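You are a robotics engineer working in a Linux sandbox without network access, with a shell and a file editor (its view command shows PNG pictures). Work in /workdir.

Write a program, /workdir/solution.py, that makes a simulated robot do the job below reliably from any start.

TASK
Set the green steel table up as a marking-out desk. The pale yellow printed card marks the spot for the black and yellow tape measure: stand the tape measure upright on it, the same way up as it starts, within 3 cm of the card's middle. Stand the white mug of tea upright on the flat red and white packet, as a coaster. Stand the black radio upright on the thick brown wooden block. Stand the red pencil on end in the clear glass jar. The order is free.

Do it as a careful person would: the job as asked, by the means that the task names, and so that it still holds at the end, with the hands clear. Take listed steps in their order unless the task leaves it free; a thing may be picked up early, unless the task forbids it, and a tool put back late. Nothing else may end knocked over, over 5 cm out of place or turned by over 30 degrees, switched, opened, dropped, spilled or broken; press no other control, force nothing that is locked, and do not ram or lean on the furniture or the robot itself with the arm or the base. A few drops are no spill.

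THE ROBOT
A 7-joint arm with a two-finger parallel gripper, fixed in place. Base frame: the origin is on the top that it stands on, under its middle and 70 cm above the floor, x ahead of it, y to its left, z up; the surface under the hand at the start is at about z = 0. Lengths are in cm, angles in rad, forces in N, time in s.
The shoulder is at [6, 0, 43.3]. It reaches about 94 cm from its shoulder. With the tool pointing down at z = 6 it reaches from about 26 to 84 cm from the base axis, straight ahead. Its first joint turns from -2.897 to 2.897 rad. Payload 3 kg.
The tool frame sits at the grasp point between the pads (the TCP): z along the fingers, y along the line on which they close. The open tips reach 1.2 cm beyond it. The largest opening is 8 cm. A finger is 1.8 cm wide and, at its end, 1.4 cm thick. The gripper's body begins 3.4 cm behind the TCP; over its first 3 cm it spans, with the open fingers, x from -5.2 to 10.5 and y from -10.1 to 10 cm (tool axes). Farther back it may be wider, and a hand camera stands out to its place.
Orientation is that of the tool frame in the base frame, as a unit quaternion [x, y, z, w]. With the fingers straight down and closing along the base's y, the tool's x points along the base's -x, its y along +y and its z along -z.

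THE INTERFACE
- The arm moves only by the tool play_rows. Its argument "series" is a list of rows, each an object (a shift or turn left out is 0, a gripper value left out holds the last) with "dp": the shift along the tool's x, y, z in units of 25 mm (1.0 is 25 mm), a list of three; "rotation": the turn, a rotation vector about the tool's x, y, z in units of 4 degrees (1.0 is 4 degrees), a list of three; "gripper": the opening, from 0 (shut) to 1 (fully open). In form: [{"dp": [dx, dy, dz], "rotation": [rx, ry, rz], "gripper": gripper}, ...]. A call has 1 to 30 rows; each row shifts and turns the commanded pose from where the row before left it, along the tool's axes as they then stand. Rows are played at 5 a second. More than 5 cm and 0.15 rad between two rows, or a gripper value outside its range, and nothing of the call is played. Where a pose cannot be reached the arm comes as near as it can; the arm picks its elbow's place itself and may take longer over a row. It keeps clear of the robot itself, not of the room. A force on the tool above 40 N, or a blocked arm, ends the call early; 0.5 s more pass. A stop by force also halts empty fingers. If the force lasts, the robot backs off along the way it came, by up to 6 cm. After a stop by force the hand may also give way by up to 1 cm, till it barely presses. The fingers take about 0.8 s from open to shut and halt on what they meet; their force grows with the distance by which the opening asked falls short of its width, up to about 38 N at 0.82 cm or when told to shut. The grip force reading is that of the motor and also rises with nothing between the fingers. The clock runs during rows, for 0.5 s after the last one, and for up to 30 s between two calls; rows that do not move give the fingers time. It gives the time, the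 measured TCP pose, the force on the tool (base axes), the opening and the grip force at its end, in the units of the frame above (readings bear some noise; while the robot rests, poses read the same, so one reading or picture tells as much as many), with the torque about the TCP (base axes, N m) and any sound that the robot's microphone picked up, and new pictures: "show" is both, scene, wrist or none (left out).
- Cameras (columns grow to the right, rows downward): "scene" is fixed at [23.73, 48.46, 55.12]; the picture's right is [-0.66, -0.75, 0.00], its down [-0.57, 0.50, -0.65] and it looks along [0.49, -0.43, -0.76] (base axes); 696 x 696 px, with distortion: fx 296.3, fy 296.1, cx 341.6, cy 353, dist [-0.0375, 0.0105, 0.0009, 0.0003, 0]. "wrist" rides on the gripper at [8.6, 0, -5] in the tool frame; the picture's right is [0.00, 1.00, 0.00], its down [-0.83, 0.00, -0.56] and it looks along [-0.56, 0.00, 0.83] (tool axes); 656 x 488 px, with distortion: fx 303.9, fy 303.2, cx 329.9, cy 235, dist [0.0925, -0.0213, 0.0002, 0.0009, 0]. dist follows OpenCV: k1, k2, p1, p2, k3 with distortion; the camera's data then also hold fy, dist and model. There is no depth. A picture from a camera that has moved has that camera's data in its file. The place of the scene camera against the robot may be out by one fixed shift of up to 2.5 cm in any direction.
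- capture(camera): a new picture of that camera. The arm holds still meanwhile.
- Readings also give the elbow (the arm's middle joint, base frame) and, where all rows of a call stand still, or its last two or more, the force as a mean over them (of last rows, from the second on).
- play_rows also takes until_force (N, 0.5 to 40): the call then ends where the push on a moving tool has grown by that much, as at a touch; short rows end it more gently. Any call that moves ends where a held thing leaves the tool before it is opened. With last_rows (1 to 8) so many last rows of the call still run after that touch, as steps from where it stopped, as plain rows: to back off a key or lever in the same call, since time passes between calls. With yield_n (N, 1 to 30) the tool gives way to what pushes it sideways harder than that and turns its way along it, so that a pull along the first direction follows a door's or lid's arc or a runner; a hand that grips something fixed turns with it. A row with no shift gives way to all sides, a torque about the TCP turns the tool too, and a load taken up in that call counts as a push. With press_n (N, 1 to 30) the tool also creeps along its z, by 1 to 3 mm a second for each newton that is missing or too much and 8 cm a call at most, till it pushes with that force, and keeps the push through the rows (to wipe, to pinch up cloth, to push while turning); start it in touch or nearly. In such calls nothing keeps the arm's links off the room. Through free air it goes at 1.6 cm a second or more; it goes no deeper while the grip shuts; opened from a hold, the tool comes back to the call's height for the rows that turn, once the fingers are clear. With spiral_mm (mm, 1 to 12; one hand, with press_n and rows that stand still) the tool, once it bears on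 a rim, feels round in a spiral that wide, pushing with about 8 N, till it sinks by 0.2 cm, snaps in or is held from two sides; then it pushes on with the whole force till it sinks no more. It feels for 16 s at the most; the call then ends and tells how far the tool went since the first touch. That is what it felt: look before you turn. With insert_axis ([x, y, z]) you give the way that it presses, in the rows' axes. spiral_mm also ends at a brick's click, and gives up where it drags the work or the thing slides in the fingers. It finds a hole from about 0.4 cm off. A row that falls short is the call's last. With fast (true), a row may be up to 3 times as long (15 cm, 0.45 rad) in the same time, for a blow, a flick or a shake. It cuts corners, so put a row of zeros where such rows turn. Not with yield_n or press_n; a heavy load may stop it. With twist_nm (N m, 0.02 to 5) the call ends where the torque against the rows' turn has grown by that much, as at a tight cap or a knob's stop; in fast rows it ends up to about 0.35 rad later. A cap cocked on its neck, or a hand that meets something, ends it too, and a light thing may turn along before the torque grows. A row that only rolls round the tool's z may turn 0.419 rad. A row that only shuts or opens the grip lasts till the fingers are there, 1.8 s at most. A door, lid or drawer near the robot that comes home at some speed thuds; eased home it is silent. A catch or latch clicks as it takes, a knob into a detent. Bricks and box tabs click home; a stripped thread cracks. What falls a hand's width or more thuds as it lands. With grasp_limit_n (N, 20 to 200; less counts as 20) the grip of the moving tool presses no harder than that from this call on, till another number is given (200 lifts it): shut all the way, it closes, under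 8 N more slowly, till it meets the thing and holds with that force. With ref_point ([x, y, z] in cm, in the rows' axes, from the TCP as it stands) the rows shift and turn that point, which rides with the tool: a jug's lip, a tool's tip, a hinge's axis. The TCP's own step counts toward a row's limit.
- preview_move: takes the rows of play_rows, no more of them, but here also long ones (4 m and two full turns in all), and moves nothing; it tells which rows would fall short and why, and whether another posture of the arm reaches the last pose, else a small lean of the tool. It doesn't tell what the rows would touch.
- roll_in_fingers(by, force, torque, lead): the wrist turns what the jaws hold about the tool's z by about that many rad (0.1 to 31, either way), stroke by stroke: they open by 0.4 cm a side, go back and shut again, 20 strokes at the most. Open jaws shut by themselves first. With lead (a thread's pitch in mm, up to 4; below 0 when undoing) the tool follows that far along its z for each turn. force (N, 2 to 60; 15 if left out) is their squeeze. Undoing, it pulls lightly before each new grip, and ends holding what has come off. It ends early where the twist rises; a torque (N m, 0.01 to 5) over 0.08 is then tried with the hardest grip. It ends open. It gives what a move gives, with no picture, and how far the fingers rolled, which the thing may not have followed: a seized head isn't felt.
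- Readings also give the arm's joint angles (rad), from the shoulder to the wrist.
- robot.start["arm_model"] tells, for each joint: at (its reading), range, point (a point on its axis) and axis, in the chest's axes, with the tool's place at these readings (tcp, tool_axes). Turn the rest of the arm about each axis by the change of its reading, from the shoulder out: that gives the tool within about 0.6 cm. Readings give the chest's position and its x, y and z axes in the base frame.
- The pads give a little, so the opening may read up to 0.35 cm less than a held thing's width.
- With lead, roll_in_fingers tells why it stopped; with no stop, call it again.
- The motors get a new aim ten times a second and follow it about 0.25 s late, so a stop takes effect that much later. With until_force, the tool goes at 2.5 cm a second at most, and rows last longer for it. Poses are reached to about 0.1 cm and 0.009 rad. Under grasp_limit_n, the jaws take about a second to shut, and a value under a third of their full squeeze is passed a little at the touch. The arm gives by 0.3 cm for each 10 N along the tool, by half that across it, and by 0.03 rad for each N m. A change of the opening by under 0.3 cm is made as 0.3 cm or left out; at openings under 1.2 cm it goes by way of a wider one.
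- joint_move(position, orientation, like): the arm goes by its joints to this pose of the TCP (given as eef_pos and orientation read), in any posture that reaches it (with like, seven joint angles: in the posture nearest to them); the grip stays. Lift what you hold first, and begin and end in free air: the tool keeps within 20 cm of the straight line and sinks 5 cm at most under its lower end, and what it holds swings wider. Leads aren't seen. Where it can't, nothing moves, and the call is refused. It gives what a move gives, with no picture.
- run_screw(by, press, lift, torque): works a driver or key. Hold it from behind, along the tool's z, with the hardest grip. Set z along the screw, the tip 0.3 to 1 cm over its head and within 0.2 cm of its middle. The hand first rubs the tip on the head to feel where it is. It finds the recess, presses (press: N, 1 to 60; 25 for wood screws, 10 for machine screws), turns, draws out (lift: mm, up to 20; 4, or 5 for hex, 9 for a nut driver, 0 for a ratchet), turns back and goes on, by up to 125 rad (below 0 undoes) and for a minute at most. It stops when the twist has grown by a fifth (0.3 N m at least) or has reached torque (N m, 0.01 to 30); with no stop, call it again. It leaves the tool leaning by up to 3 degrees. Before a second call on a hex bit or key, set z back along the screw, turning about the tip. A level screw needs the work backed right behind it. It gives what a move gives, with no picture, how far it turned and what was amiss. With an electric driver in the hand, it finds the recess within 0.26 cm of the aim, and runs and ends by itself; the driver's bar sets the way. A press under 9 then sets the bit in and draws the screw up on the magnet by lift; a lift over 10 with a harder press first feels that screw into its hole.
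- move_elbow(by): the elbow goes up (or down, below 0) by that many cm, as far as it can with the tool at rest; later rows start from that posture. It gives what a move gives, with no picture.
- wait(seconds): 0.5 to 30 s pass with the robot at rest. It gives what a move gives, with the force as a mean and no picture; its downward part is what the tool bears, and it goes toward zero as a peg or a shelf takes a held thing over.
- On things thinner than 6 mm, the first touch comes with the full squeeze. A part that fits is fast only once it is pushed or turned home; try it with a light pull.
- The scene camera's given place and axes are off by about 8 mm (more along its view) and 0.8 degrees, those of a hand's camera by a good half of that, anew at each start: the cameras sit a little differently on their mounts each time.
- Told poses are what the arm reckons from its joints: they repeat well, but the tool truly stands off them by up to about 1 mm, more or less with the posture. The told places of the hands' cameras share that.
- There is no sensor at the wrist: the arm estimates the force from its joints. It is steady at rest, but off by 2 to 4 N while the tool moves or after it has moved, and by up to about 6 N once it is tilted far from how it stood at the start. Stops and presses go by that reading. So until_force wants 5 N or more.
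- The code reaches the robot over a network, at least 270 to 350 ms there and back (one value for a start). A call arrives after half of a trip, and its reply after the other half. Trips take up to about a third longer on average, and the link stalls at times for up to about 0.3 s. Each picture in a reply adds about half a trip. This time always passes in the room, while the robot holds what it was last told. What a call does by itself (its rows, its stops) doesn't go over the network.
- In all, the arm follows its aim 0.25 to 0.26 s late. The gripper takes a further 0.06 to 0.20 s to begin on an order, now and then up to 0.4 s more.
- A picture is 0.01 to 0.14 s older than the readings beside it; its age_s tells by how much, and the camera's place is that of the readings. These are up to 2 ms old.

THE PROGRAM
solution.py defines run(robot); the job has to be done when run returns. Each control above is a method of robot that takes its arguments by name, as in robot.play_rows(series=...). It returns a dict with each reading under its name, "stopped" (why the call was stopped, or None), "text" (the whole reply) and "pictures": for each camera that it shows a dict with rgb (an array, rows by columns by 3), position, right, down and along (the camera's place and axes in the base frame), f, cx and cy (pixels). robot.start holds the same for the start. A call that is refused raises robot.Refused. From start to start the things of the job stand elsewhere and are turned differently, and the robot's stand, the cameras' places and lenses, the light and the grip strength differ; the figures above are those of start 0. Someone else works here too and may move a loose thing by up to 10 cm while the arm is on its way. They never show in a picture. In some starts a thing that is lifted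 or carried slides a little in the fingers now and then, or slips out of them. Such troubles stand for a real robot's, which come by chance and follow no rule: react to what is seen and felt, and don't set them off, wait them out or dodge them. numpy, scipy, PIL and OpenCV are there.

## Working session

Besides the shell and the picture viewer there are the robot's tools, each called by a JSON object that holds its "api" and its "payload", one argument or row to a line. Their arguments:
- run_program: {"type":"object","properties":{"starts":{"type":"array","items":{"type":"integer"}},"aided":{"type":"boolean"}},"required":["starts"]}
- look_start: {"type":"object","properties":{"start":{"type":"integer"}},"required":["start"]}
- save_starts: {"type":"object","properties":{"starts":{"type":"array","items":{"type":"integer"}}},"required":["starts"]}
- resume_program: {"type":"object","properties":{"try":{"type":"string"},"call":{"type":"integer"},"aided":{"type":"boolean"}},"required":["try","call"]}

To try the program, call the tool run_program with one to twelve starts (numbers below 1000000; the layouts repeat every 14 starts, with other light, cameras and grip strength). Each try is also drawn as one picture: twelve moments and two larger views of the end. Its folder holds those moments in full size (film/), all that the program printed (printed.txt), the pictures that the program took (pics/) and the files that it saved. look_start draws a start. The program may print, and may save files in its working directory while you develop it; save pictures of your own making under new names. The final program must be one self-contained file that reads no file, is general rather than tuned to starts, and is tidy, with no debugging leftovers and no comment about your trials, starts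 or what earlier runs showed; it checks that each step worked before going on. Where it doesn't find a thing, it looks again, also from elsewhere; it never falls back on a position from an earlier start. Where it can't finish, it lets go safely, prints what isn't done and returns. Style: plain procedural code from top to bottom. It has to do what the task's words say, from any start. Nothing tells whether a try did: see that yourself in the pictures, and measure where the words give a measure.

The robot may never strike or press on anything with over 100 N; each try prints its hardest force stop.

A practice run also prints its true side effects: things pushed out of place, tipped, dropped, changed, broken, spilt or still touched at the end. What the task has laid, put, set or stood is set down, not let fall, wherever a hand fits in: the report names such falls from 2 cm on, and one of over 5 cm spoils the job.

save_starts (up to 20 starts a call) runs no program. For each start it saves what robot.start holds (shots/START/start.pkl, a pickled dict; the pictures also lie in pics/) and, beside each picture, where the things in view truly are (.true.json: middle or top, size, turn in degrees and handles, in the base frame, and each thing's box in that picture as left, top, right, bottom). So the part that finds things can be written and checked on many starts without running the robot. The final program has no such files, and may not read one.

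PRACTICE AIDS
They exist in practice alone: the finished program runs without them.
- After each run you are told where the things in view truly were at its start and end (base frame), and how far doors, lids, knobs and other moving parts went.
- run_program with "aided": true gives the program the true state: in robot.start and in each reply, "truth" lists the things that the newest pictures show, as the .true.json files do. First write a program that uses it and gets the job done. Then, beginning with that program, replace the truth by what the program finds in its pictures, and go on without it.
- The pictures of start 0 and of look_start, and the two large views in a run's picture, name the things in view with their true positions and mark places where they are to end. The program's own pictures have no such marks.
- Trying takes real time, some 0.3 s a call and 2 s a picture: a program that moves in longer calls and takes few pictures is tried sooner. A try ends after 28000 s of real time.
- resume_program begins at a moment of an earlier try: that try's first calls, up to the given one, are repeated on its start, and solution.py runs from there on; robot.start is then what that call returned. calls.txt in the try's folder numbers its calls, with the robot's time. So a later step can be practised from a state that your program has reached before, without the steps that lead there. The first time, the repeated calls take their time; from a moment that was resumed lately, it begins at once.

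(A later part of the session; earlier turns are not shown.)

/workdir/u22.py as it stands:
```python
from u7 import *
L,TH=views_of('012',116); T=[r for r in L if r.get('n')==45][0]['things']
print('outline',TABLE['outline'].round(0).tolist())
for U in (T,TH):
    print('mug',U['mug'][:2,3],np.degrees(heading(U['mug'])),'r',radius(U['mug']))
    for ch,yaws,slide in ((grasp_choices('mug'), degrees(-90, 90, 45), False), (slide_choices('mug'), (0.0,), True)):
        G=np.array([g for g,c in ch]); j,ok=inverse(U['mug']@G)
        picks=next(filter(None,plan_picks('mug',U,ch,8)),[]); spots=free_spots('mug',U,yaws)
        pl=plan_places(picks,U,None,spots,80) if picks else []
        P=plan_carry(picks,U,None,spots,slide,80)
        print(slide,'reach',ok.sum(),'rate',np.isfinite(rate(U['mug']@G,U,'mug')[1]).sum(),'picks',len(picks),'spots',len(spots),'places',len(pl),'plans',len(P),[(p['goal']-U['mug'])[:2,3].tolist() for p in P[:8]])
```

```bash
cd /workdir && cat src/20_camera.py src/60_look.py src/27_track.py; cat lib.py u7.py; ls runs/012_start116; cat runs/012_start116/dev.txt | head -40
```

```text
# ---------------------------------------------------------------------------
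# Pictures, and how the cameras truly sit on their mounts
# ---------------------------------------------------------------------------

MOUNT = {"wrist": np.zeros(6), "scene": np.zeros(6)}
TABLE = {"wrist": np.array([4.8, 0.07, 0.3, 1.0]), "scene": np.array([4.8, 0.07, 0.3, 1.0])}

# The map of the table: its first corner, its number of cells and their size.
CORNER, CELLS, CELL = np.array([-20.0, -105.0]), (540, 840), 0.25


def camera_pose(view, mount=None):
    mount = MOUNT[view["camera"]] if mount is None else mount
    return view["pose"] @ shift(*mount[:3]) @ turn(*mount[3:])


def projection(view):
    return view["lens"] @ np.linalg.inv(camera_pose(view))[:3]


def project(matrix, points):
    """Pixels and depths of points."""
    seen = points @ matrix[:, :3].T + matrix[:, 3]
    return seen[..., :2] / np.maximum(seen[..., 2:], 1.0), seen[..., 2]


def paint(image, matrix, points, value, margin=0):
    """Fills the outline of the convex body round the points."""
    pixels, depth = project(matrix, points)
    if (depth > 1).sum() > 2:
        outline = cv2.convexHull(np.round(pixels[depth > 1] * 8).astype(np.int32))
        cv2.fillConvexPoly(image, outline, value, shift=3)
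        if margin:
            cv2.polylines(image, [outline], True, value, 2 * margin, shift=3)


def robot_bodies(reply, camera):
    """Convex bodies that cover the parts of the robot that the camera may see."""
    tool, gap = tool_pose(reply), reply["finger_gap"]
    finger = [lattice((-0.95, 0.95), (gap / 2, gap / 2 + 1.5), (1.2, -1.5)),
              np.vstack([lattice((-1, 1), (gap / 2, gap / 2 + 1.9), (-1.0,)),
                         lattice((-1.2, 1.2), (gap / 2, gap / 2 + 3.6), (-3.6,))])]
    bodies = [apply(tool, part * (1, side, 1)) for part in finger for side in (1, -1)]
    if camera == "scene":
        joints = np.array([reply["joint angles"]], float)
        middles, radii = arm_balls(joints)
        middles, radii = [*middles[0], ARM["shoulder"], (6, 0, 10)], [*radii, 11, 10]
        ball = np.vstack([ring(np.cos(angle), np.sin(angle), 10) for angle in np.linspace(-1.3, 1.3, 5)])
        balls = [middle + 1.2 * size * ball for middle, size in zip(middles, radii)]
        bodies += [np.vstack(pair) for pair in zip(balls, balls[1:])] + [apply(tool, PALM * (1.15, 1.15, 1))]
    return bodies


def read_view(camera, reply):
    """A picture without distortion, in log colours (lightness, redness, yellowness) relative to the table's."""
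    picture = reply["pictures"][camera]
    lens = np.array([[picture["f"], 0, picture["cx"]], [0, picture.get("fy", picture["f"]), picture["cy"]], [0, 0, 1]])
    pose = shift(*picture["position"])
    pose[:3, :3] = Rotation.from_matrix(np.array([picture["right"], picture["down"], picture["along"]]).T).as_matrix()
    rgb = np.asarray(picture["rgb"], np.float32)
    maps = cv2.initUndistortRectifyMap(lens, np.array(picture.get("dist", np.zeros(5)), float), None, lens,
                                       rgb.shape[1::-1], cv2.CV_32FC1)
    level = np.log(cv2.remap(cv2.GaussianBlur(rgb, (0, 0), 0.6), *maps, cv2.INTER_LINEAR) + 8)
    colour = level @ np.float32([[1 / 3, 1, 0.5], [1 / 3, -1, 0.5], [1 / 3, 0, -1]])
    free = cv2.erode(cv2.remap(np.ones(rgb.shape[:2], np.uint8), *maps, cv2.INTER_NEAREST), np.ones((3, 3)))
    view = dict(camera=camera, lens=lens, pose=pose, tool=tool_pose(reply), free=free)
    for body in robot_bodies(reply, camera):
        paint(free, projection(view), body, 0, 4)
    view["table"] = np.zeros_like(free)
    paint(view["table"], projection(view), table_points(), 1)
    samples = colour[::4, ::4][(free & view["table"])[::4, ::4] > 0]
    view["colour"] = colour - table_colour(camera, samples, pose[2, 3]).astype(np.float32)
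    return view


def table_colour(camera, samples, height):
    """The table's colour in a picture: its hue is a mean over all pictures, its lightness follows the exposure."""
    known = TABLE[camera]
    colour, hue_spread = known[:3], 0.05 if known[3] > 1 else 0.09
    for _ in range(8):
        weight = np.exp(-0.5 * (((samples - colour) / (0.2, hue_spread, hue_spread)) ** 2).sum(1))
        colour = (weight @ samples + 10 * known[:3]) / (weight.sum() + 10)
    area = weight.sum() * (height / 80) ** 2
    TABLE[camera] = np.append(np.average([known[:3], colour], 0, (known[3], area)), known[3] + area)
    return np.append(colour[0], TABLE[camera][1:3])


def table_points():
    """Points all over the table top, as far as it is known."""
    outline = TABLE["outline"]
    edge = np.vstack([np.linspace(a, b, 12) for a, b in zip(outline, np.roll(outline, 1, 0))])
    middle = outline.mean(0)
    return np.pad(np.vstack([middle + share * (edge - middle) for share in (1, 0.7, 0.4)]), ((0, 0), (0, 1)))


def table_cells(margin):
    """The table top on the map at half its resolution, widened by the margin."""
    cells = np.zeros((CELLS[0] // 2, CELLS[1] // 2), np.uint8)
    corners = ((TABLE["outline"] - CORNER)[:, ::-1] / (2 * CELL)).astype(np.int32)
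    cv2.fillConvexPoly(cells, corners, 1)
    cv2.polylines(cells, [corners], True, int(margin > 0), int(abs(margin) / CELL))
    return cells


def outline_table(views):
    """Widens the table's outline to the paint that the views show."""
    paint_seen = sum(from_above(view, bare_table(view).astype(np.float32), step=4) * (sharpness(view, 4) > 1)
                     for view in views)
    seen = sum(from_above(view, view["free"].astype(np.float32), step=4) * (sharpness(view, 4) > 1) for view in views)
    painted = cv2.morphologyEx((paint_seen > 0.5 * seen + 0.2).astype(np.uint8), cv2.MORPH_OPEN, np.ones((5, 5)))
    count, parts, stats, _ = cv2.connectedComponentsWithStats(painted)
    if count > 1:
        cells = np.argwhere(parts == 1 + stats[1:, cv2.CC_STAT_AREA].argmax())
        TABLE["outline"] = cv2.convexHull(cell_places(4 * cells).astype(np.float32))[:, 0].astype(float)


def cell_places(cells):
    return CORNER + CELL * np.asarray(cells, float)


def from_above(view, image, height=0.0, step=1):
    """The image as it falls on the level plane at the given height, in the map's cells (rows x, columns y)."""
    cell = CELL * step
    plane = np.array([[0, cell, CORNER[0]], [cell, 0, CORNER[1]], [0, 0, height], [0, 0, 1]])
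    matrix, size = projection(view) @ plane, (CELLS[1] // step, CELLS[0] // step)
    flat = cv2.warpPerspective(image, matrix, size, flags=cv2.INTER_LINEAR | cv2.WARP_INVERSE_MAP)
    flat[matrix[2, 0] * np.arange(size[0]) + matrix[2, 1] * np.arange(size[1])[:, None] + matrix[2, 2] < 2] = 0
    return flat


def sharpness(view, step=1):
    """For each cell of the map, about how many pixels the view spends on a centimetre there."""
    eye = camera_pose(view)[:3, 3]
    x, y = (CORNER[k] + CELL * step * np.arange(CELLS[k] // step, dtype=np.float32) - eye[k] for k in (0, 1))
    return (view["lens"][0, 0] * eye[2] / (x[:, None] ** 2 + y ** 2 + eye[2] ** 2)).astype(np.float32)


def bare_table(view):
    """Where the picture shows the table's paint."""
    alike = ((view["colour"] / np.float32([0.16, 0.07, 0.055])) ** 2).sum(2) < 7
    return cv2.medianBlur((alike & (view["free"] > 0)).astype(np.uint8), 5)


def blotches(view):
    """The fine pattern of the table's paint from above, and where it is seen."""
    seen = from_above(view, cv2.erode(bare_table(view), np.ones((5, 5))).astype(np.float32)) > 0.99
    seen = (seen & (sharpness(view) > 1.7)).astype(np.float32)
    flat = from_above(view, view["colour"] @ np.float32([0.5, 1, 0])) * seen
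    fine, coarse = (cv2.GaussianBlur(flat, (0, 0), size) / (cv2.GaussianBlur(seen, (0, 0), size) + 1e-3)
                    for size in (1, 6))
    return (fine - coarse) * seen, seen


def match_blotches(first, second, search, half=14):
    """Pairs of places at which two views show the same patch of the table."""
    both = cv2.blur(first[1] * second[1], (2 * half + 1, 2 * half + 1), borderType=cv2.BORDER_CONSTANT)
    wide, pairs = half + search, []
    for i, j in np.argwhere(both[wide:-wide:half, wide:-wide:half] > 0.97) * half + wide:
        fit = cv2.matchTemplate(second[0][i - wide:i + wide + 1, j - wide:j + wide + 1],
                                first[0][i - half:i + half + 1, j - half:j + half + 1], cv2.TM_CCOEFF_NORMED)
        a, b = np.unravel_index(fit.argmax(), fit.shape)
        if fit[a, b] > 0.72 and 0 < a < 2 * search and 0 < b < 2 * search:
            finer = [(low - high) / (2 * (low + high - 2 * top) - 1e-9)
                     for low, top, high in (fit[a - 1:a + 2, b], fit[a, b - 1:b + 2])]
            pairs.append([(i, j), (i + a - search + finer[0], j + b - search + finer[1])])
    return cell_places(np.reshape(pairs, (-1, 2, 2)))


def calibrate(views):
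    """Corrects the cameras' mounts so that all views agree on the blotches of the table's paint."""
    for search in (18, 8):
        flats, poses, links = [blotches(view) for view in views], [camera_pose(view) for view in views], []
        for i, j in combinations(range(len(views)), 2):
            if "wrist" in (views[i]["camera"], views[j]["camera"]):
                places = np.pad(match_blotches(flats[i], flats[j], search), ((0, 0), (0, 0), (0, 1)))
                links.append([(k, apply(np.linalg.inv(poses[k]), places[:, side])) for side, k in enumerate((i, j))])

        def mismatch(mounts):
            mount = {"wrist": mounts[:6], "scene": mounts[6:]}
            eyes = [camera_pose(view, mount[view["camera"]]) for view in views]
            errors = [mounts * np.repeat([0.1, 5, 0.03, 2], 3)]
            for link in links:
                rays = [(eyes[k][:3, 3], directions @ eyes[k][:3, :3].T) for k, directions in link]
                first, second = (eye[:2] - ray[:, :2] * eye[2] / ray[:, 2:] for eye, ray in rays)
                errors.append((first - second).ravel())
            return np.concatenate(errors)

        best = least_squares(mismatch, np.concatenate([MOUNT["wrist"], MOUNT["scene"]]), loss="cauchy",
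                             f_scale=search / 60, x_scale=np.repeat([1, 0.02, 1, 0.02], 3)).x
        MOUNT["wrist"], MOUNT["scene"] = best[:6], best[6:]
# ---------------------------------------------------------------------------
# Looking round
# ---------------------------------------------------------------------------

def take_views(robot, show="both"):
    play(robot, [NOW["aim"]], show=show)
    views = {camera: read_view(camera, NOW["reply"]) for camera in NOW["reply"].get("pictures") or ()}
    NOW["view"] = views.get("wrist", NOW.get("view"))
    return list(views.values())


def look(robot, focus, show="both", held=None):
    """Takes pictures and follows all things in them, the one in focus closely; gives the views."""
    views = take_views(robot, show)
    for name in [name for name in THINGS if name not in (focus, held)]:
        track(name, views, closely=False)
    if focus:
        track(focus, views)
    return views


def sight_from(tool, name, things):
    """The share of the thing's outline that the hand camera would show with the tool at this pose."""
    last = NOW["view"]
    view = dict(last, pose=tool @ np.linalg.inv(last["tool"]) @ last["pose"])
    points, _ = outline(projection(view), apply(things[name], BODY[name]))
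    free = unhidden(view, name, things, things[name][2, 3])
    return evidence(view, free, free, points[None]).sum() / 64 if len(points) else 0.0


def lookouts(name, place, count):
    """Poses high over the table from which the hand camera would see the thing at that place, from different sides."""
    poses = np.array([shift(*place[:2, 3]) @ turn(z=azimuth(place) + yaw) @ shift(-back) @ DOWN @ turn(y=0.2)
                      for yaw, back in product(degrees(-120, 120, 30), (3, 20))])
    poses = station(poses)
    joints, reached = inverse(poses)
    eyes = apply(poses, [(8.6, 0, -5)])[:, 0]
    cost = (strain(joints) + np.linalg.norm(eyes - place[:3, 3], axis=1) / 15
            + 0.2 * np.abs(joints - NOW["reply"]["joint angles"]).max(1)
            - 5 * np.array([sight_from(pose, name, {**THINGS, name: place}) for pose in poses]))
    chosen = []
    for i in np.argsort(cost):
        if reached[i] and len(chosen) < count and all(np.linalg.norm(eyes[i] - eyes[k]) > 16 for k in chosen):
            chosen.append(i)
    return [(poses[i], joints[i]) for i in chosen]


def on_table(point, margin):
    return cv2.pointPolygonTest(TABLE["outline"].astype(np.float32), [float(value) for value in point[:2]], True) > margin


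def find(robot, name):
    """Makes sure where a thing is: looks at its last place from several sides, then all over the table."""
    last = THINGS.get(name, shift(55))
    spots = [shift(*spot) for spot in lattice(np.arange(5, 100, 27), np.arange(-81, 82, 27), (0,))
             if on_table(spot, -8) and 22 < radius(shift(*spot)) < 98]
    spots.sort(key=lambda spot: np.linalg.norm(spot[:2, 3] - last[:2, 3]))
    views = []
    for place, count in [(last, 3)] * (name in THINGS) + [(spot, 1) for spot in spots]:
        for pose, joints in lookouts(name, place, count) if name not in SURE else ():
            if name not in SURE and rise(robot) and jump(robot, pose, joints):
                views = views[-3:] + look(robot, name, "wrist" if views else "both")
                if name not in SURE:
                    locate(name, views)
    return name in SURE


def survey(robot):
    """Sweeps the hand camera over the table, corrects the cameras' mounts, and finds the things and the clutter."""
    TABLE["outline"] = NOW["tool"][:2, 3] + ring(18, 0, 8)[:, :2]
    views = []
    for camera in ("wrist", "scene"):
        views.append(read_view(camera, robot.start))
        outline_table(views)
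    NOW["view"] = views[0]
    go(robot, [raised(NOW["aim"], max(0.0, STATION_HEIGHT - NOW["aim"][2, 3]))], gap=8.0)
    bearings = [shift(*ARM["shoulder"][:2]) @ turn(z=angle) for angle in degrees(-72, 96, 24)]
    for count in range(len(bearings)):
        ahead = [k for k, bearing in enumerate(bearings) if any(on_table(point, -6) for point in apply(bearing, lattice((45, 60, 75), (0,), (0,))))]
        if not ahead:
            break
        side = 1 if count % 2 else -1
        pose = bearings.pop(ahead[0]) @ shift(42, 0, 48) @ turn(z=0.5 * side) @ DOWN @ turn(y=0.17 + 0.13 * side)
        if jump(robot, pose, inverse(pose[None])[0][0]):
            views += take_views(robot, "both" if count == 0 or len(ahead) == 1 else "wrist")
            outline_table(views)
    calibrate(views)
    outline_table(views)
    for name in BODY:
        locate(name, views)
    for name in BODY:
        find(robot, name)
    map_clutter(views)
# ---------------------------------------------------------------------------
# Keeping track of things
# ---------------------------------------------------------------------------

THINGS = {}
SURE = set()
FACING = {}
TIMBER = 2.8


def evidence(view, free, image, points):
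    """An image's values at points of the room, and zero where they are out of sight."""
    pixels, depth = project(projection(view), points)
    return pixel_values(image, pixels) * pixel_values(free, pixels) * (depth > 2)


def settle(name, pose, views):
    """Notes a thing's place, the mug turned to where its handle is seen and the pencil with its bare tip at +x."""
    if name in ("mug", "pencil"):
        count = 120 if name == "mug" else 2
        turned = np.array([pose @ turn(z=2 * np.pi * k / count) for k in range(count)])
        score = 0.6 * FACING.get(name, np.zeros(count))
        for view in views:
            free = unhidden(view, name, THINGS, pose[2, 3])
            if name == "pencil":
                pale = np.clip(view["colour"] @ np.float32([1, 1, 0]) - 0.25, 0, 0.3) * (likeness(view, name) < -0.9)
                score += evidence(view, free, pale, apply(turned, lattice((5.6, 5.9, 6.2), (-0.15, 0.15), (0.4,)))).sum(1)
            else:
                paint(free, projection(view), apply(pose, BODY["mug"]), 0, 1)
                handle = apply(turned, np.vstack([MUG_HANDLE + (0, side, 0) for side in (-0.45, 0.45)]))
                beyond = apply(turned, (MUG_HANDLE - (4, 0, 5.4)) * 1.6 + (4, 0, 5.4))
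                seen = (evidence(view, free, likeness(view, name), handle).sum(1)
                        - evidence(view, free, np.maximum(likeness(view, name), 0), beyond).sum(1))
                score += sum(np.roll(seen, k) * (3 - abs(k)) for k in range(-2, 3))
        pose, FACING[name] = turned[np.argmax(score)], np.roll(score, -np.argmax(score))
    THINGS[name] = pose
    SURE.add(name)


def level_under(name, pose, things):
    """The height of what lies under the thing's middle."""
    spot = np.array([pose[0, 3], pose[1, 3], 1.0])
    return max([TOP[other] for other in ("block", "packet") if name in TARGET and other in things
                and solid_distance(spot, SOLIDS[other], things[other]) < 0], default=0.0)


def standing_pencil(views):
    """The pencil's pose if the views show it standing in the jar, else None."""
    feet, heads = (apply(THINGS["jar"], lattice(*[np.arange(-size, size + 0.1, 0.6)] * 2, (z,)))
                   for size, z in ((2.4, 0.4), (4.2, 11.2)))
    feet, heads = np.repeat(feet, len(heads), 0), np.tile(heads, (len(feet), 1))
    points = feet[:, None] + np.linspace(0.1, 0.95, 9)[:, None] * (heads - feet)[:, None]
    score = sum(evidence(view, unhidden(view, "pencil", THINGS, 0.0), np.maximum(likeness(view, "pencil"), 0), points).mean(1)
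                for view in views)
    best = np.argmax(score)
    if score[best] < 0.55:
        return None
    way = (heads[best] - feet[best]) / np.linalg.norm(heads[best] - feet[best])
    axis = np.cross((1, 0, 0), way)
    return shift(*feet[best] + 5.5 * way) @ turn(*axis / np.linalg.norm(axis) * np.arccos(way[0])) @ shift(z=-0.4)


def is_standing(name):
    return name == "pencil" and abs(THINGS[name][2, 0]) > 0.7


def locate(name, views, within=None, least=0.62):
    """Seeks the thing all over the table, or within that distance of its last place; true if it is found."""
    pose = standing_pencil(views) if name == "pencil" and "jar" in THINGS else None
    if pose is not None:
        THINGS[name] = pose
        SURE.update((name, "jar"))
        return True
    for level in (0.0, TOP["packet"], TOP["block"]) if name in TARGET else (0.0,):
        fits = [fit(name, pose, views, THINGS) for pose in candidates(name, views, THINGS, level, within)
                if level_under(name, pose, THINGS) == level]
        pose, agreed, sight = max(fits, key=lambda found: found[1] * min(found[2], 0.8), default=(None, 0, 0))
        if agreed > max(least, 0.8 * (name == "pencil")) and sight > 0.55:
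            if name not in THINGS or not near(pose, THINGS[name], 1.0, 0.2):
                FACING.pop(name, None)
            settle(name, pose, views)
            return True
    return False


def track(name, views, closely=True):
    """Checks the thing against new views, seeks it nearby if they disagree, and notes whether its place is sure."""
    if name == "jar" and in_place("pencil"):
        name = "pencil"
    if name not in THINGS or is_standing(name):
        if closely:
            SURE.discard(name)
            locate(name, views)
        return
    pose, agreed, sight = fit(name, THINGS[name], views, THINGS)
    if sight < (0.25 if closely else 0.6):
        return
    stays = near(pose, THINGS[name], 1.0, 0.2)
    if not (stays and agreed > (0.9 if closely else 0.7)) and locate(name, views, 18.0, max(0.62, agreed + (0.2 if name == "card" else 0.08))):
        return
    if agreed > 0.52:
        SURE.add(name)
        if closely or not stays:
            settle(name, pose, views)
    elif agreed < 0.27 or closely and name != "jar":
        SURE.discard(name)


def moved(before, slack):
    """The things that are now seen farther than the slack from where they were."""
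    return {name for name, pose in THINGS.items() if name not in before or not near(before[name], pose, slack, slack / 5)}


def in_place(name):
    """Whether the thing, where it was last seen, stands well on its target."""
    if name not in THINGS or TARGET[name] not in THINGS:
        return False
    local = np.linalg.inv(THINGS[TARGET[name]]) @ THINGS[name]
    if name == "pencil":
        return is_standing(name) and np.linalg.norm(local[:3, 3] - (0, 0, 5.7)) < 3.2
    if abs(local[2, 3] - TOP[TARGET[name]]) > 0.5:
        return False
    if name == "radio":
        return (np.abs(apply(local, lattice((-11, 11), (-3.3, 3.3), (0,)))[:, :2]) < (14, 7)).all()
    return np.linalg.norm(local[:2, 3]) < 2.2


def map_clutter(views):
    """Notes how far each cell of the map is from the loose timber that lies on the table."""
    pale, seen = 0.0, 1e-3
    for view in views:
        free = unhidden(view, None, THINGS, -1.0)
        weight = from_above(view, free, TIMBER - 0.5, 2) * sharpness(view, 2) ** 2
        pale = pale + weight * from_above(view, (view["colour"][..., 0] > 0.24).astype(np.float32), TIMBER - 0.5, 2)
        seen = seen + weight
    timber = cv2.morphologyEx(((pale > 0.5 * seen) & (table_cells(-3) > 0)).astype(np.uint8), cv2.MORPH_OPEN, np.ones((7, 7)))
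    TABLE["clutter"] = 2 * CELL * cv2.distanceTransform(1 - timber, cv2.DIST_L2, 5)


def clutter_distance(points):
    cells = np.clip(np.round((points[..., :2] - CORNER) / (2 * CELL)), 0, np.array(TABLE["clutter"].shape) - 1).astype(int)
    return np.hypot(TABLE["clutter"][cells[..., 0], cells[..., 1]], np.maximum(points[..., 2] - TIMBER, 0))
# loads the parts into one namespace (dev)
import time,pickle,os,sys,glob,json
from data import load
from devlib import truth_things,layout,NAMES
from mont import mont
for _f in sorted(glob.glob('/workdir/src/[0-8]*.py')): exec(compile(open(_f).read(),_f,'exec'))
def reset(start):
    load_arm(start); TABLE['outline']=np.array(start['eef_pos'][:2])+ring(18,0,8)[:,:2]
    MOUNT.update(wrist=np.zeros(6),scene=np.zeros(6)); TABLE.update(wrist=np.array([4.8,.07,.3,1.]),scene=np.array([4.8,.07,.3,1.]))
def show(view,table=(4.8,.0,.25)):
    c=view['colour']+np.float32(table)
    M=np.linalg.inv(np.float32([[1 / 3, 1, 0.5], [1 / 3, -1, 0.5], [1 / 3, 0, -1]]))
    return np.ascontiguousarray(np.clip(np.exp(c@M)-8,0,255).astype(np.uint8)[...,::-1])
RUNS=(1,2,3,5,6,7,8,9,10,11,12,13)

def survey_views(L):
    R=[r for r in L if r.get('pictures')]; V=[]
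    for k,r in enumerate(R[:5]):
        for cam in ('wrist','scene') if k in (0,1,4) else ('wrist',):
            V.append(read_view(cam,r)); outline_table(V)
    return R,V
np.set_printoptions(suppress=True,linewidth=220,precision=2)
def dataset(s):
    D=pickle.load(open(f'/workdir/ds/{s}.pkl','rb')); MOUNT.update(wrist=D[0]['mount'][:6],scene=D[0]['mount'][6:]); TABLE['outline']=D[-1]['outline']
    for d in D: d['view']['colour']=d['view']['colour'].astype(np.float32)
    return D
def draw(view,T,im=None,col=(255,0,255),k=1):
    im=show(view) if im is None else im
    P=projection(view)
    if k!=1: im=cv2.resize(im,None,fx=k,fy=k,interpolation=cv2.INTER_CUBIC)
    for n,pose in T.items():
        for pts in [BODY[n]]+([PARTS[n]] if n in PARTS else []):
            px,d=project(P,apply(pose,pts))
            if (d>1).all(): cv2.polylines(im,[cv2.convexHull(np.round(((px+.5)*k-.5)*8).astype(np.int32))],True,col,1,cv2.LINE_AA,3)
    return im
def err(n,P,Q):
    per={'packet':90,'mug':360,'jar':1e-6}.get(n,180); a=np.degrees(heading(P)-heading(Q))
    return np.linalg.norm((P-Q)[:2,3]),abs((a+per/2)%per-per/2)
from lib import *
def views_of(run,s):
    L=load(run,s); reset(L[0]); M,T,TH=pickle.load(open(f'runs/{run}_start{s}/state.pkl','rb')); MOUNT.update(M); TABLE.update(T)
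    return L,TH
def crop(v,n,P,label,size=110,things={}):
    px,dep=project(projection(v),apply(P,np.vstack([BODY[n],PARTS.get(n,BODY[n])])))
    c=(px.max(0)+px.min(0))/2; h=max(np.ptp(px,axis=0).max()*.75,25); px=px[:len(BODY[n])]
    if dep.min()<2 or not(0<c[0]<v['free'].shape[1] and 0<c[1]<v['free'].shape[0]): return None
    A=np.float32([[size/h,0,size-c[0]*size/h],[0,size/h,size-c[1]*size/h]])
    a=cv2.warpAffine(show(v)//np.where(v['free']>0,1,2).astype(np.uint8)[...,None],A,(2*size,2*size),flags=cv2.INTER_CUBIC)
    b=cv2.cvtColor(cv2.warpAffine(((likeness(v,n)+1)*127).astype(np.uint8),A,(2*size,2*size)),cv2.COLOR_GRAY2BGR)
    cv2.polylines(b,[cv2.convexHull((px@A[:,:2].T+A[:,2]).astype(np.int32))],True,(255,0,255))
    cv2.putText(b,label,(3,14),0,.5,(0,255,0)); return np.vstack([a,b])
if __name__=='__main__':
  o=[]
  for s,J in ((3,shift(55.6,35.3)),(5,shift(38.5,54.9))):
    L,TH=views_of('007',s); oo=[]
    for r in L:
        for cam in r.get('pictures') or ():
            v=read_view(cam,r); T=r.get('things') or {}; P,q,sight=fit('jar',J,[v],T)
            if sight>.5 and q<.55: oo.append(crop(v,'jar',J,'%d #%d %s q%.2f'%(s,r.get('n',0),cam[0],q)))
    oo=[x for x in oo if x is not None]; print(s,len(oo)); o+=oo[::max(1,len(oo)//8)][:8]
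  mont(o,8,'v/a.png')
calls.txt
dev.txt
film
film.png
log.pkl
pics
printed.txt
solution.py
state.pkl
   #1 play_ 6  t2 [21.19, -35.55, 39.98] F [-1.0, -0.4, -0.4] gap 7.99 q [-1.1, -0.5, -0.0, 2.6, -0.0, 1.0, -1.2]
   #2 joint 0  t5 [18.98, -39.93, 48.03] F [0.5, 0.0, -1.1] gap 7.99 q [-1.2, -0.4, -0.0, 2.4, 0.0, 1.2, 0.5]
   #3 play_ 1 both t6 [18.99, -39.93, 48.03] F [0.1, 0.1, -1.1] gap 7.99 q [-1.2, -0.4, -0.0, 2.4, 0.0, 1.2, 0.5]
   #4 joint 0  t9 [34.18, -31.21, 47.98] F [0.4, -0.8, 0.3] gap 7.99 q [-0.8, -0.2, 0.0, 2.2, -0.1, 1.5, -0.4]
   #5 play_ 1 wrist t10 [34.15, -31.23, 47.98] F [0.3, -0.9, 0.6] gap 7.99 q [-0.8, -0.2, 0.0, 2.2, -0.1, 1.5, -0.4]
   #6 joint 0  t12 [44.39, -17.06, 47.99] F [-0.9, -0.3, -0.2] gap 7.99 q [-0.4, -0.4, -0.0, 2.4, 0.0, 1.2, 0.5]
   #7 play_ 1 wrist t14 [44.39, -17.07, 48.0] F [-1.1, -0.5, -0.4] gap 7.99 q [-0.4, -0.4, -0.0, 2.4, 0.0, 1.2, 0.5]
   #8 joint 0  t16 [48.02, 0.05, 47.95] F [0.5, -0.2, 0.7] gap 7.99 q [0.1, -0.3, 0.0, 2.2, -0.1, 1.5, -0.4]
   #9 play_ 1 wrist t17 [48.01, 0.03, 47.95] F [1.5, 0.0, 0.0] gap 7.99 q [0.1, -0.3, 0.0, 2.2, -0.1, 1.5, -0.4]
   #10 joint 0  t20 [44.35, 17.13, 47.98] F [0.6, -0.9, 0.1] gap 7.99 q [0.4, -0.4, -0.0, 2.4, 0.0, 1.2, 0.5]
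   #11 play_ 1 wrist t21 [44.36, 17.1, 47.98] F [0.5, -0.7, 0.1] gap 7.99 q [0.4, -0.4, -0.0, 2.4, 0.0, 1.2, 0.5]
MOUNT 8 [-0.02, -0.08, -1.42, 0.08, -0.03, 0.67, -0.5, 1.33, -1.28, -0.9, 0.51, 1.66]
  LOCATE radio True (42.2 11.9 0.0 y6)
  LOCATE block True (74.5 -5.8 0.0 y104)
  LOCATE packet True (62.7 -38.9 0.0 y3)
  LOCATE mug True (76.4 -62.1 0.0 y123)
  LOCATE tape True (54.3 -59.2 0.0 y178)
  LOCATE card True (47.6 -41.5 0.0 y88)
  LOCATE pencil True (39.3 -20.0 0.0 y80)
  LOCATE jar True (57.9 -15.7 0.0 y0)
   #12 joint 0  t53 [45.17, -15.23, 39.97] F [0.3, -0.7, -0.3] gap 7.99 q [-0.3, -0.4, -0.0, 2.5, -0.2, 0.9, 1.6]
PLAN pencil->jar c3.6 g[4.6 0.  1.5] ax[-0.17  0.   -0.98] lift11 place(57.1 -16.5 10.5 y45)
   #14 play_ 15  t57 [40.19, -14.73, 10.47] F [0.7, -0.9, 0.2] gap 3.59 q [-0.0, 0.4, -0.4, 2.7, -0.7, 0.0, 2.1]
   #15 play_ 1 both t58 [40.18, -14.72, 10.48] F [0.7, -1.1, 0.2] gap 3.59 q [-0.0, 0.4, -0.4, 2.7, -0.7, 0.0, 2.1]
  track pencil sure q0.95 s1.94 (39.1 -19.7 0.0 y80)
   #16 play_ 8  t62 [39.87, -14.83, 5.72] F [0.6, 0.1, 0.2] gap 3.59 q [0.0, 0.6, -0.4, 2.7, -0.6, -0.1, 2.0]
   #17 play_ 1 both t63 [39.87, -14.84, 5.74] F [0.8, 0.1, 0.2] gap 3.59 q [0.0, 0.6, -0.4, 2.7, -0.6, -0.1, 2.0]
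  track pencil sure q0.96 s1.75 (39.0 -19.9 0.0 y80)
   #18 play_ 7  t66 [39.76, -15.34, 1.5] F [1.2, -0.4, 0.1] gap 3.59 q [0.0, 0.8, -0.4, 2.6, -0.5, -0.2, 2.0]
   #19 play_ 1 both t67 [39.76, -15.34, 1.51] F [1.2, -0.4, 0.1] gap 3.59 q [0.0, 0.8, -0.4, 2.6, -0.5, -0.2, 2.0]
  track pencil sure q0.95 s1.56 (38.9 -20.1 0.0 y80)
   #20 play_ 3  t69 [39.76, -15.34, 1.5] F [1.4, -0.3, 0.1] gap 1.22 q [0.0, 0.8, -0.4, 2.6, -0.5, -0.2, 2.0]
PICK pencil True
   #21 play_ 4  t71 [39.8, -15.31, 2.94] F [0.9, -0.6, -1.3] gap 1.22 q [0.0, 0.7, -0.4, 2.6, -0.5, -0.2, 2.0]
   #22 play_ 25  t77 [50.55, -16.47, 10.66] F [-0.2, 0.3, -1.4] gap 1.22 q [-1.7, 1.1, 0.9, 2.4, -0.1, 0.3, 1.3]
   #23 play_ 1 both t78 [50.55, -16.49, 10.66] F [-0.2, 0.2, -1.3] gap 1.22 q [-1.7, 1.1, 0.9, 2.4, -0.1, 0.3, 1.3]
  track jar sure q0.82 s1.00 (57.8 -15.3 0.0 y0)
   #24 play_ 6  t81 [50.59, -16.55, 9.92] F [-1.2, -0.9, -0.2] gap 1.22 q [-1.7, 1.1, 0.9, 2.4, -0.1, 0.3, 1.3]
   #25 play_ 15  t84 [50.55, -16.49, 20.13] F [-0.9, -0.1, -1.2] gap 1.22 q [-1.8, 0.9, 1.2, 2.5, -0.0, 0.4, 1.4]
   #26 play_ 15  t88 [57.13, -16.46, 21.07] F [0.1, -0.1, -1.1] gap 1.22 q [-1.9, 1.5, 1.2, 2.3, 0.1, 0.4, 1.1]
```

```bash
cd /workdir && cat src/25_shapes.py; cat src/dev_log.py; cat tplan.py; cat rep.py; OMP_NUM_THREADS=1 python u22.py
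```

```text
# ---------------------------------------------------------------------------
# Finding things
# ---------------------------------------------------------------------------

def box(x, y, low, high, bevel=0.0):
    """The corners of a box with these half sizes and heights, its edges rounded by the bevel."""
    cuts = bevel * np.array([*(1 - np.eye(3)), *(0.3 + 0.7 * np.eye(3))]) if bevel else np.zeros((1, 3))
    corners = [lattice((-1, 1), (-1, 1), (-1, 1)) * (np.array([x, y, (high - low) / 2]) - cut) for cut in cuts]
    return np.vstack(corners) + (0, 0, (high + low) / 2)


DOME = [(-3.4, 0), (3.4, 0)] + [(3.4 * np.cos(a), 3.2 + 3.4 * np.sin(a)) for a in np.linspace(0, np.pi, 11)]
MUG_HANDLE = np.array([(4.9, 0, 8.1), (6, 0, 8), (6.9, 0, 7), (7.1, 0, 5.7), (6.8, 0, 4.4), (5.9, 0, 3.1), (4.9, 0, 2.6)])

# The convex body by which each thing is known, in its own frame, and the smaller parts that stand out from it.
BODY = {
    "radio": box(12.8, 4.2, 0.9, 15.55, 1.6),
    "block": box(14, 7, 0, 6),
    "packet": box(5.5, 5.5, 0, 2.5),
    "mug": np.vstack([ring(3.65, 0), ring(4.05, 9.55)]),
    "tape": np.array([(x, y, z) for x, z in DOME for y in (-1.6, 1.6)]),
    "card": box(6.35, 3.8, 0, 0.1),
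    "pencil": box(5.5, 0.65, 0, 0.8, 0.25),
    "jar": ring(3.17, 0.3),
}
PARTS = {"radio": box(9.6, 0.7, 15, 19.1), "mug": box(1.9, 0.8, 2, 8.6) + (5.7, 0, 0),
         "jar": np.vstack([ring(3.5, 0), ring(3.5, 9)])}
PLATE = lattice(np.linspace(-20.5, 16, 6), np.linspace(-15, 22.5, 6), (0, 10.3))


def likeness(view, name):
    """How well each pixel's colour suits the thing, from -1 to 1."""
    if name not in view:
        light, red, yellow = np.moveaxis(view["colour"], 2, 0)
        is_grey = np.minimum((-0.13 - yellow) / 0.05, (0.1 - red) / 0.04)
        is_black = np.minimum((-0.158 - yellow - 0.19 * light) / 0.075, (0.12 - red) / 0.04)
        is_tea = np.minimum((red - 0.06) / 0.04, (-0.5 - light) / 0.2)
        is_yellow = np.minimum((yellow - 0.15) / 0.07, (0.25 - red) / 0.05)
        rules = {
            "radio": np.minimum(is_black, (0.38 - light) / 0.12),
            "block": np.minimum.reduce([(red - 0.105) / 0.04, (0.33 - red) / 0.05, (0.16 - yellow) / 0.05]),
            "packet": np.maximum(is_grey, (red - 0.24) / 0.1),
            "mug": np.maximum(is_grey, is_tea),
            "tape": np.maximum(np.minimum(is_black, -light / 0.12), is_yellow),
            "card": np.minimum.reduce([(light - 0.22) / 0.2, (yellow + 0.15) / 0.03, (0.09 - red) / 0.04]),
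            "pencil": (red - 0.32) / 0.12,
            "jar": np.minimum.reduce([(-0.13 - yellow) / 0.05, (0.5 - np.abs(light)) / 0.1, (0.017 - red) / 0.03]),
        }
        for key, rule in rules.items():
            view[key] = cv2.morphologyEx(np.clip(rule, -1, 1).astype(np.float32), cv2.MORPH_CLOSE, np.ones((3, 3)))
    return view[name]


def pixel_values(image, pixels):
    pixels = np.clip(pixels, -9, 9999).astype(np.float32)
    return cv2.remap(image, pixels.reshape(len(pixels), -1, 2), None, cv2.INTER_LINEAR).reshape(pixels.shape[:-1])


def unhidden(view, name, things, bottom):
    """The pixels in which neither the robot nor another thing may hide a thing that stands at that height."""
    free, matrix = view["free"].copy(), projection(view)
    paint(free, matrix, PLATE, 0, 2)
    for other, pose in things.items():
        if other != name and (name, other) != ("pencil", "jar"):
            for body in (apply(pose, shapes[other]) for shapes in (BODY, PARTS) if other in shapes):
                if body[:, 2].max() > bottom + 0.3:
                    paint(free, matrix, body, 0, 2)
    return free.astype(np.float32)


def outline(matrix, body, count=64):
    """Points along the outline of a convex body as a camera sees it, and the outward ways in the picture."""
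    pixels, depth = project(matrix, body)
    body, pixels = body[depth > 1.5], pixels[depth > 1.5]
    if len(body) < 4:
        return np.zeros((0, 3)), np.zeros((0, 2))
    first = cv2.convexHull(pixels.astype(np.float32), returnPoints=False)[:, 0]
    second = np.roll(first, -1)
    ends = np.append(0, np.cumsum(np.linalg.norm(body[second] - body[first], axis=1)))
    side, share = np.divmod(np.interp((np.arange(count) + 0.5) / count * ends[-1], ends, np.arange(len(ends))), 1)
    first, second = first[side.astype(int)], second[side.astype(int)]
    way = pixels[second] - pixels[first]
    way = way[:, ::-1] * (1, -1) / np.maximum(np.linalg.norm(way, axis=1, keepdims=True), 1e-6)
    return body[first] + share[:, None] * (body[second] - body[first]), way


def find_edges(view, free, name, pose, reach):
    """Seeks the thing's edge across its outline: the points in sight, their ways, and the edge's offset and strength."""
    matrix = projection(view)
    points, ways = outline(matrix, apply(pose, BODY[name]))
    pixels, depth = project(matrix, points)
    if len(points):
        across = pixels[:, None] + np.arange(-4, 5, 2)[:, None] * ways[:, None]
        rays = camera_pose(view)[:3, 3] - points
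        steep = rays[:, 2] / np.linalg.norm(rays, axis=1) > (0.45 if name in ("jar", "card") else 0.15)
        shown = steep & (pixel_values(free, across).min(1) > 0.9)
        points, ways, pixels, depth = points[shown], ways[shown], pixels[shown], depth[shown]
    if not len(points):
        return points, ways, depth, depth, depth
    size = depth / view["lens"][0, 0]
    step = np.clip(reach / size / 8, 1.0 if name == "jar" else 0.6, 4)
    across = pixels[:, None] + (np.arange(-11, 12) * step[:, None])[..., None] * ways[:, None]
    kernel = np.float32([[1, 1, 1, 0, -1, -1, -1]]) / 3
    drop = cv2.filter2D(pixel_values(likeness(view, name), across), -1, kernel)
    drop = (drop * cv2.erode(pixel_values(free, across), np.ones((1, 7))))[:, 3:-3]
    best = np.argmax(drop * (1 - 0.4 * (np.arange(-8, 9) / 8) ** 2), 1)
    peak = np.maximum(drop - 0.6 * drop[np.arange(len(best)), best][:, None], 0)
    peak = peak * (np.abs(np.arange(17) - best[:, None]) < 3) + 1e-6
    offset = peak @ np.arange(-8, 9) / peak.sum(1) * step * size
    return points, ways, size, offset, drop[np.arange(len(best)), best]


def fit(name, pose, views, things):
    """Slides and turns the thing on its level to fit the views: its pose, how well it agrees, how much is in sight."""
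    frees = [unhidden(view, name, things, pose[2, 3]) for view in views]
    for reach in (2.0, 1.2, 0.7, 0.5):
        normal, pull = 4 * np.eye(3), np.zeros(3)
        nudges = np.array([pose @ nudge @ np.linalg.inv(pose) for nudge in (shift(x=0.01), shift(y=0.01), turn(z=0.0015))])
        for view, free in zip(views, frees):
            points, ways, size, offset, strength = find_edges(view, free, name, pose, reach)
            slide = project(projection(view), apply(nudges, points))[0] - project(projection(view), points)[0]
            slope = (slide * ways).sum(2) * size / 0.01
            weight = np.clip(strength - 0.4, 0, 1) / (1 + (2.5 * offset / reach) ** 2) / (0.01 + size ** 2)
            normal += slope * weight @ slope.T
            pull += slope * weight @ offset
        x, y, spin = np.clip(np.linalg.solve(normal, pull), -reach, reach)
        pose = pose @ shift(x, y) @ turn(z=0.0 if name in ("mug", "jar") else 0.15 * spin)
    return (pose, *agreement(name, pose, views, frees))


def agreement(name, pose, views, frees):
    """How well the views bear a pose out, from 0 to 1, and how many whole outlines they show together."""
    middle, score, total, sight = apply(pose, BODY[name]).mean(0), 0.0, 1e-9, 0.0
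    for view, free in zip(views, frees):
        points, _, size, offset, strength = find_edges(view, free, name, pose, 0.6)
        if len(points):
            inner = project(projection(view), middle + np.array([0.4, 0.75])[:, None, None] * (points - middle))[0]
            shown = pixel_values(free, inner)
            filled = (1.7 + np.sum(shown * np.clip(pixel_values(likeness(view, name), inner) + 0.6, 0, 1))) / (2 + shown.sum())
            edged = np.clip((strength - 0.2) / 0.5, 0, 1) * (np.abs(offset) < 0.25 + 1.5 * size)
            weight = 1 / (0.1 + size)
            score, total, sight = score + filled * weight @ edged, total + weight.sum(), sight + len(points) / 64
    faint = name in ("card", "jar") or name == "mug" and pose[2, 3] > 1
    return score / total * (1.3 if faint else 1.0), sight


def candidates(name, views, things, bottom, within=None, count=4):
    """The places on the table where the colours seen from above best match the thing's footprint."""
    heights = np.linspace(*np.percentile(BODY[name][:, 2], (0, 100)), 11)[[1, 5, 8]] + bottom
    filled, seen = 0.0, 1e-3
    for view in views:
        free = unhidden(view, name, things, bottom)
        shown = np.array([from_above(view, free, z, 2) for z in heights])
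        layers = [from_above(view, np.where(free > 0, likeness(view, name), 1), z, 2) for z in heights]
        weight = shown.mean(0) ** 3 * np.minimum(sharpness(view, 2), 6)
        filled, seen = filled + weight * np.where(shown > 0.5, layers, 1).min(0), seen + weight
    filled = (filled / (seen + 0.3)).astype(np.float32)
    middle, scores = 36, []
    yaws = np.arange(1 if name in ("mug", "jar") else 18) * np.pi / 18
    for yaw in yaws:
        corners = apply(turn(z=yaw), BODY[name])[:, 1::-1] / (2 * CELL) + middle
        inside = np.zeros((2 * middle + 1,) * 2, np.float32)
        cv2.fillConvexPoly(inside, cv2.convexHull(np.round(corners * 8).astype(np.int32)), 1, shift=3)
        around = cv2.dilate(inside, np.ones((9, 9))) - cv2.dilate(inside, np.ones((3, 3)))
        inside = cv2.erode(inside, np.ones((1, 1) if name == "pencil" else (3, 3)))
        scores.append(cv2.filter2D(filled, -1, inside / inside.sum() - 0.7 * around / around.sum()))
    best, poses = np.max(scores, 0) * table_cells(3), []
    if within:
        places = cell_places(2 * np.moveaxis(np.indices(best.shape), 0, 2))
        best *= np.linalg.norm(places - things[name][:2, 3], axis=2) < within
    while len(poses) < count and best.max() > 0.3:
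        i, j = np.unravel_index(best.argmax(), best.shape)
        poses.append(shift(*cell_places((2 * i, 2 * j)), bottom) @ turn(z=yaws[np.argmax([s[i, j] for s in scores])]))
        cv2.circle(best, (int(j), int(i)), 8, 0, -1)
    return poses
import pickle as _pk, time as _time, builtins as _b, traceback as _tb
_out=open('dev.txt','w')
def dprint(*a):
    _b.print(*a,file=_out,flush=True)
class _Log:
    def __init__(s, robot):
        s.r=robot; s.Refused=robot.Refused; s.start=robot.start; s.log=[('start',{},dict(robot.start))]; s.n=0
    def __getattr__(s,name):
        def call(**kw):
            s.n+=1
            try: r=getattr(s.r,name)(**kw)
            except s.Refused as e:
                dprint('   #%d'%s.n,name,'REFUSED',str(e)[:200]); raise
            c=dict(r)
            if c.get('pictures'): c['pictures']={k:dict({a:b for a,b in p.items() if a!='rgb'},png=cv2.imencode('.png',p['rgb'])[1]) for k,p in c['pictures'].items()}
            c['things']=dict(THINGS); c['n']=s.n
            s.log.append((name,kw,c))
            if 'eef_pos' in r:
                extra=[l for l in r['text'].split('\n') if l.split(':')[0] not in('t','eef_pos','orientation','contact_force','torque','finger_gap','grip_force','joint angles','elbow','chest position','chest axes','mean force',"joints allow a turn about the tool's z of")]
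                dprint('   #%d'%s.n,name[:5],len(kw.get('series',[])),kw.get('show',''),'t%.0f'%r['t'],r['eef_pos'],'F',r['contact_force'],'gap',r['finger_gap'],'q',np.round(r['joint angles'],1).tolist(),*( [r['stopped'].split('; the comm')[0]] if r['stopped'] else []),*[e[:160] for e in extra if not r['stopped'] or r['stopped'] not in e])
            elif name=='preview_move' and 'every row' not in r['text']: dprint('   #%d'%s.n,name,r['text'][:300])
            return r
        return call
def _p(P): return '(%.1f %.1f %.1f y%.0f)'%(*P[:3,3],np.degrees(heading(P)))
def _trace(fname,fmt):
    f=globals()[fname]
    def g(*a,**k):
        r=f(*a,**k); t=fmt(r,*a,**k)
        if t: dprint(t)
        return r
    globals()[fname]=g
_track=track
def track(name,views,closely=True):
    old=THINGS.get(name); was=name in SURE
    f=fit(name,old,views,THINGS)[1:] if old is not None and not is_standing(name) else (0,0)
    _track(name,views,closely)
    if name in THINGS and (closely or was and name not in SURE or old is not THINGS[name]): dprint('  track%s %s %s q%.2f s%.2f %s'%('' if closely else '(side)',name,'sure' if name in SURE else 'UNSURE',*f,_p(THINGS[name])))
_trace('locate',lambda r,name,*a: '  LOCATE %s %s %s'%(name,r,_p(THINGS[name]) if r else '') if r or len(a)<2 else None)
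_trace('choose_plan',lambda p,*a: 'PLAN '+('NONE of %d'%len(a[1]) if p is None else '%s->%s c%.1f g%s ax%s lift%.0f place%s'%(p['name'],p['target'],p['cost'],p['grasp'][:3,3].round(1),p['grasp'][:3,2].round(2),p['lift'],_p(p['place']))))
_trace('pick_up',lambda r,robot,p,s: 'PICK %s %s'%(p['name'],r))
_trace('carry',lambda r,robot,p,t: 'CARRY %s->%s %s dz %.2f'%(p['name'],p['target'],r,NOW['tool'][2,3]-p['place'][2,3]))
_trace('has_slid',lambda r,*a: 'SLID' if r else None)
_trace('plan_anew',lambda p,*a: 'ANEW '+('none' if not p else '%s len%.0f'%(p['target'],p['length'])))
_trace('still_held',lambda r,robot,p: None if r else 'LOST '+p['name'])
_trace('calibrate',lambda r,v: 'MOUNT %d %s'%(len(v),(np.r_[MOUNT['wrist'],MOUNT['scene']]*np.repeat([1,57.3,1,57.3],3)).round(2).tolist()))
_trace('do_job',lambda r,robot,name,tries: 'JOB %s try %d in_place %s cpu %.0f'%(name,tries,in_place(name),_time.process_time()))
_run=run
def run(robot):
    L=_Log(robot)
    try: _run(L)
    except Exception: dprint(_tb.format_exc()); raise
    finally: _pk.dump(L.log,open('log.pkl','wb')); _pk.dump((MOUNT,TABLE,THINGS),open('state.pkl','wb'))
from lib import *
def setup(s):
    """truth layout with a clutter map and outline from a similar run"""
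    if os.path.exists(f'ds/table{s}.pkl'):
        st,tb=pickle.load(open(f'ds/table{s}.pkl','rb')); load_arm(st); TABLE.update(tb)
    elif s in RUNS:
        L=load('004',s); reset(L[0]); R,V=survey_views(L); calibrate(V); THINGS.clear(); THINGS.update(dataset(s)[4]['T']); outline_table(V); map_clutter(V)
        st={k:v for k,v in L[0].items() if k!='pictures'}; pickle.dump((st,dict(TABLE)),open(f'ds/table{s}.pkl','wb'))
    else:
        st=pickle.load(open(f'shots/{s}/start.pkl','rb')); reset(st); V=[]
        for c in('wrist','scene'): V.append(read_view(c,st)); outline_table(V)
        THINGS.clear(); THINGS.update(layout(s)); map_clutter(V)
    T=layout(s)
    if s in RUNS: T=pickle.load(open(f'ds/T{s}.pkl','rb')) if os.path.exists(f'ds/T{s}.pkl') else dataset(s)[4]['T']; pickle.dump(T,open(f'ds/T{s}.pkl','wb'))
    return T
def desc(p):
    g=p['grasp']; return '%s c%.1f z%.1f ax%s lift%.1f step%.2f len%.0f bow%.0f'%(p['name'],p['cost'],g[2,3],g[:3,2].round(1),p['lift'],p['step'],p['length'],np.linalg.norm(p['bow']))+(' x%.1f off%s'%(g[0,3],(p['goal']-T0['block'])[:2,3]) if p['name']=='radio' else '')
if __name__=='__main__':
  for s in map(int,sys.argv[1:]):
    T=setup(s); T0=dict(T); t=time.time()
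    todo=tuple(n for n in TARGET if TARGET[n] in T and n in T)
    c,order=plan_order(todo,T,{}); print(s,'%.0fs'%(time.time()-t),'cost %.1f'%c,end=': ')
    for n in order:
        P=plan_job(n,T)
        if not P:
            P=plan_detour(n,T); print('DETOUR',desc(P[0]) if P else 'NONE '+n,end=' ')
            if not P: continue
            print((P[0]['goal']-T[n])[:2,3],end=' '); T[n]=P[0]['goal']; P=plan_job(n,T)
        print(desc(P[0]),end=' | '); T[n]=P[0]['goal']
    print(flush=True)
# compact report of dev.txt for a run
import sys,glob,re
for f in sorted(glob.glob(f'/workdir/runs/{sys.argv[1]}_start*/dev.txt'),key=lambda f:int(re.search(r'start(\d+)',f)[1])):
    if len(sys.argv)>2 and re.search(r'start(\d+)',f)[1] not in sys.argv[2:]: continue
    out=[]; surveyed=False
    for l in open(f):
        l=l.rstrip()
        if l.startswith('PLAN'): surveyed=True
        if l.startswith('   #'):
            if 'REFUSED' in l or 'preview' in l or ('stopped' in l and 'changed by as much' not in l) or 'short' in l: out.append('['+re.sub(r' q \[.*?\]','',l.strip())[:190]+']')
        elif l.startswith('PLAN'): out.append(' '.join(l.split()[1:3]) if 'NONE' not in l else l)
        elif l.startswith('JOB'): out.append('OK' if 'True' in l else 'FAIL'); out.append('|')
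        elif l.startswith('PICK'): out+=['nopick'] if 'False' in l else []
        elif l.startswith('CARRY'): out.append(('dz' if 'True' in l else 'NOCARRY dz')+l.split()[-1])
        elif l.startswith('  track'):
            if 'UNSURE' in l or 'side' in l: out.append('{'+l.strip()+'}')
        elif l.startswith('  LOCATE'):
            if 'False' in l: out.append('{'+l.strip()+'}')
        elif not l.startswith('MOUNT'): out.append(l)
    print(re.search(r'start(\d+)',f)[1],':',' '.join(out))
outline [[101.0, 24.0], [13.0, 24.0], [-20.0, -40.0], [-20.0, -78.0], [-19.0, -79.0], [71.0, -80.0], [100.0, -80.0], [101.0, -39.0]]
mug [ 76.38 -62.14] 122.99999999999999 r 93.88601350350277
False reach 0 rate 0 picks 0 spots 40 places 0 plans 0 []
True reach 0 rate 0 picks 0 spots 28 places 0 plans 0 []
mug [ 76.38 -62.14] 122.99999999999999 r 93.88601350350277
False reach 0 rate 0 picks 0 spots 40 places 0 plans 0 []
True reach 0 rate 0 picks 0 spots 28 places 0 plans 0 []
```

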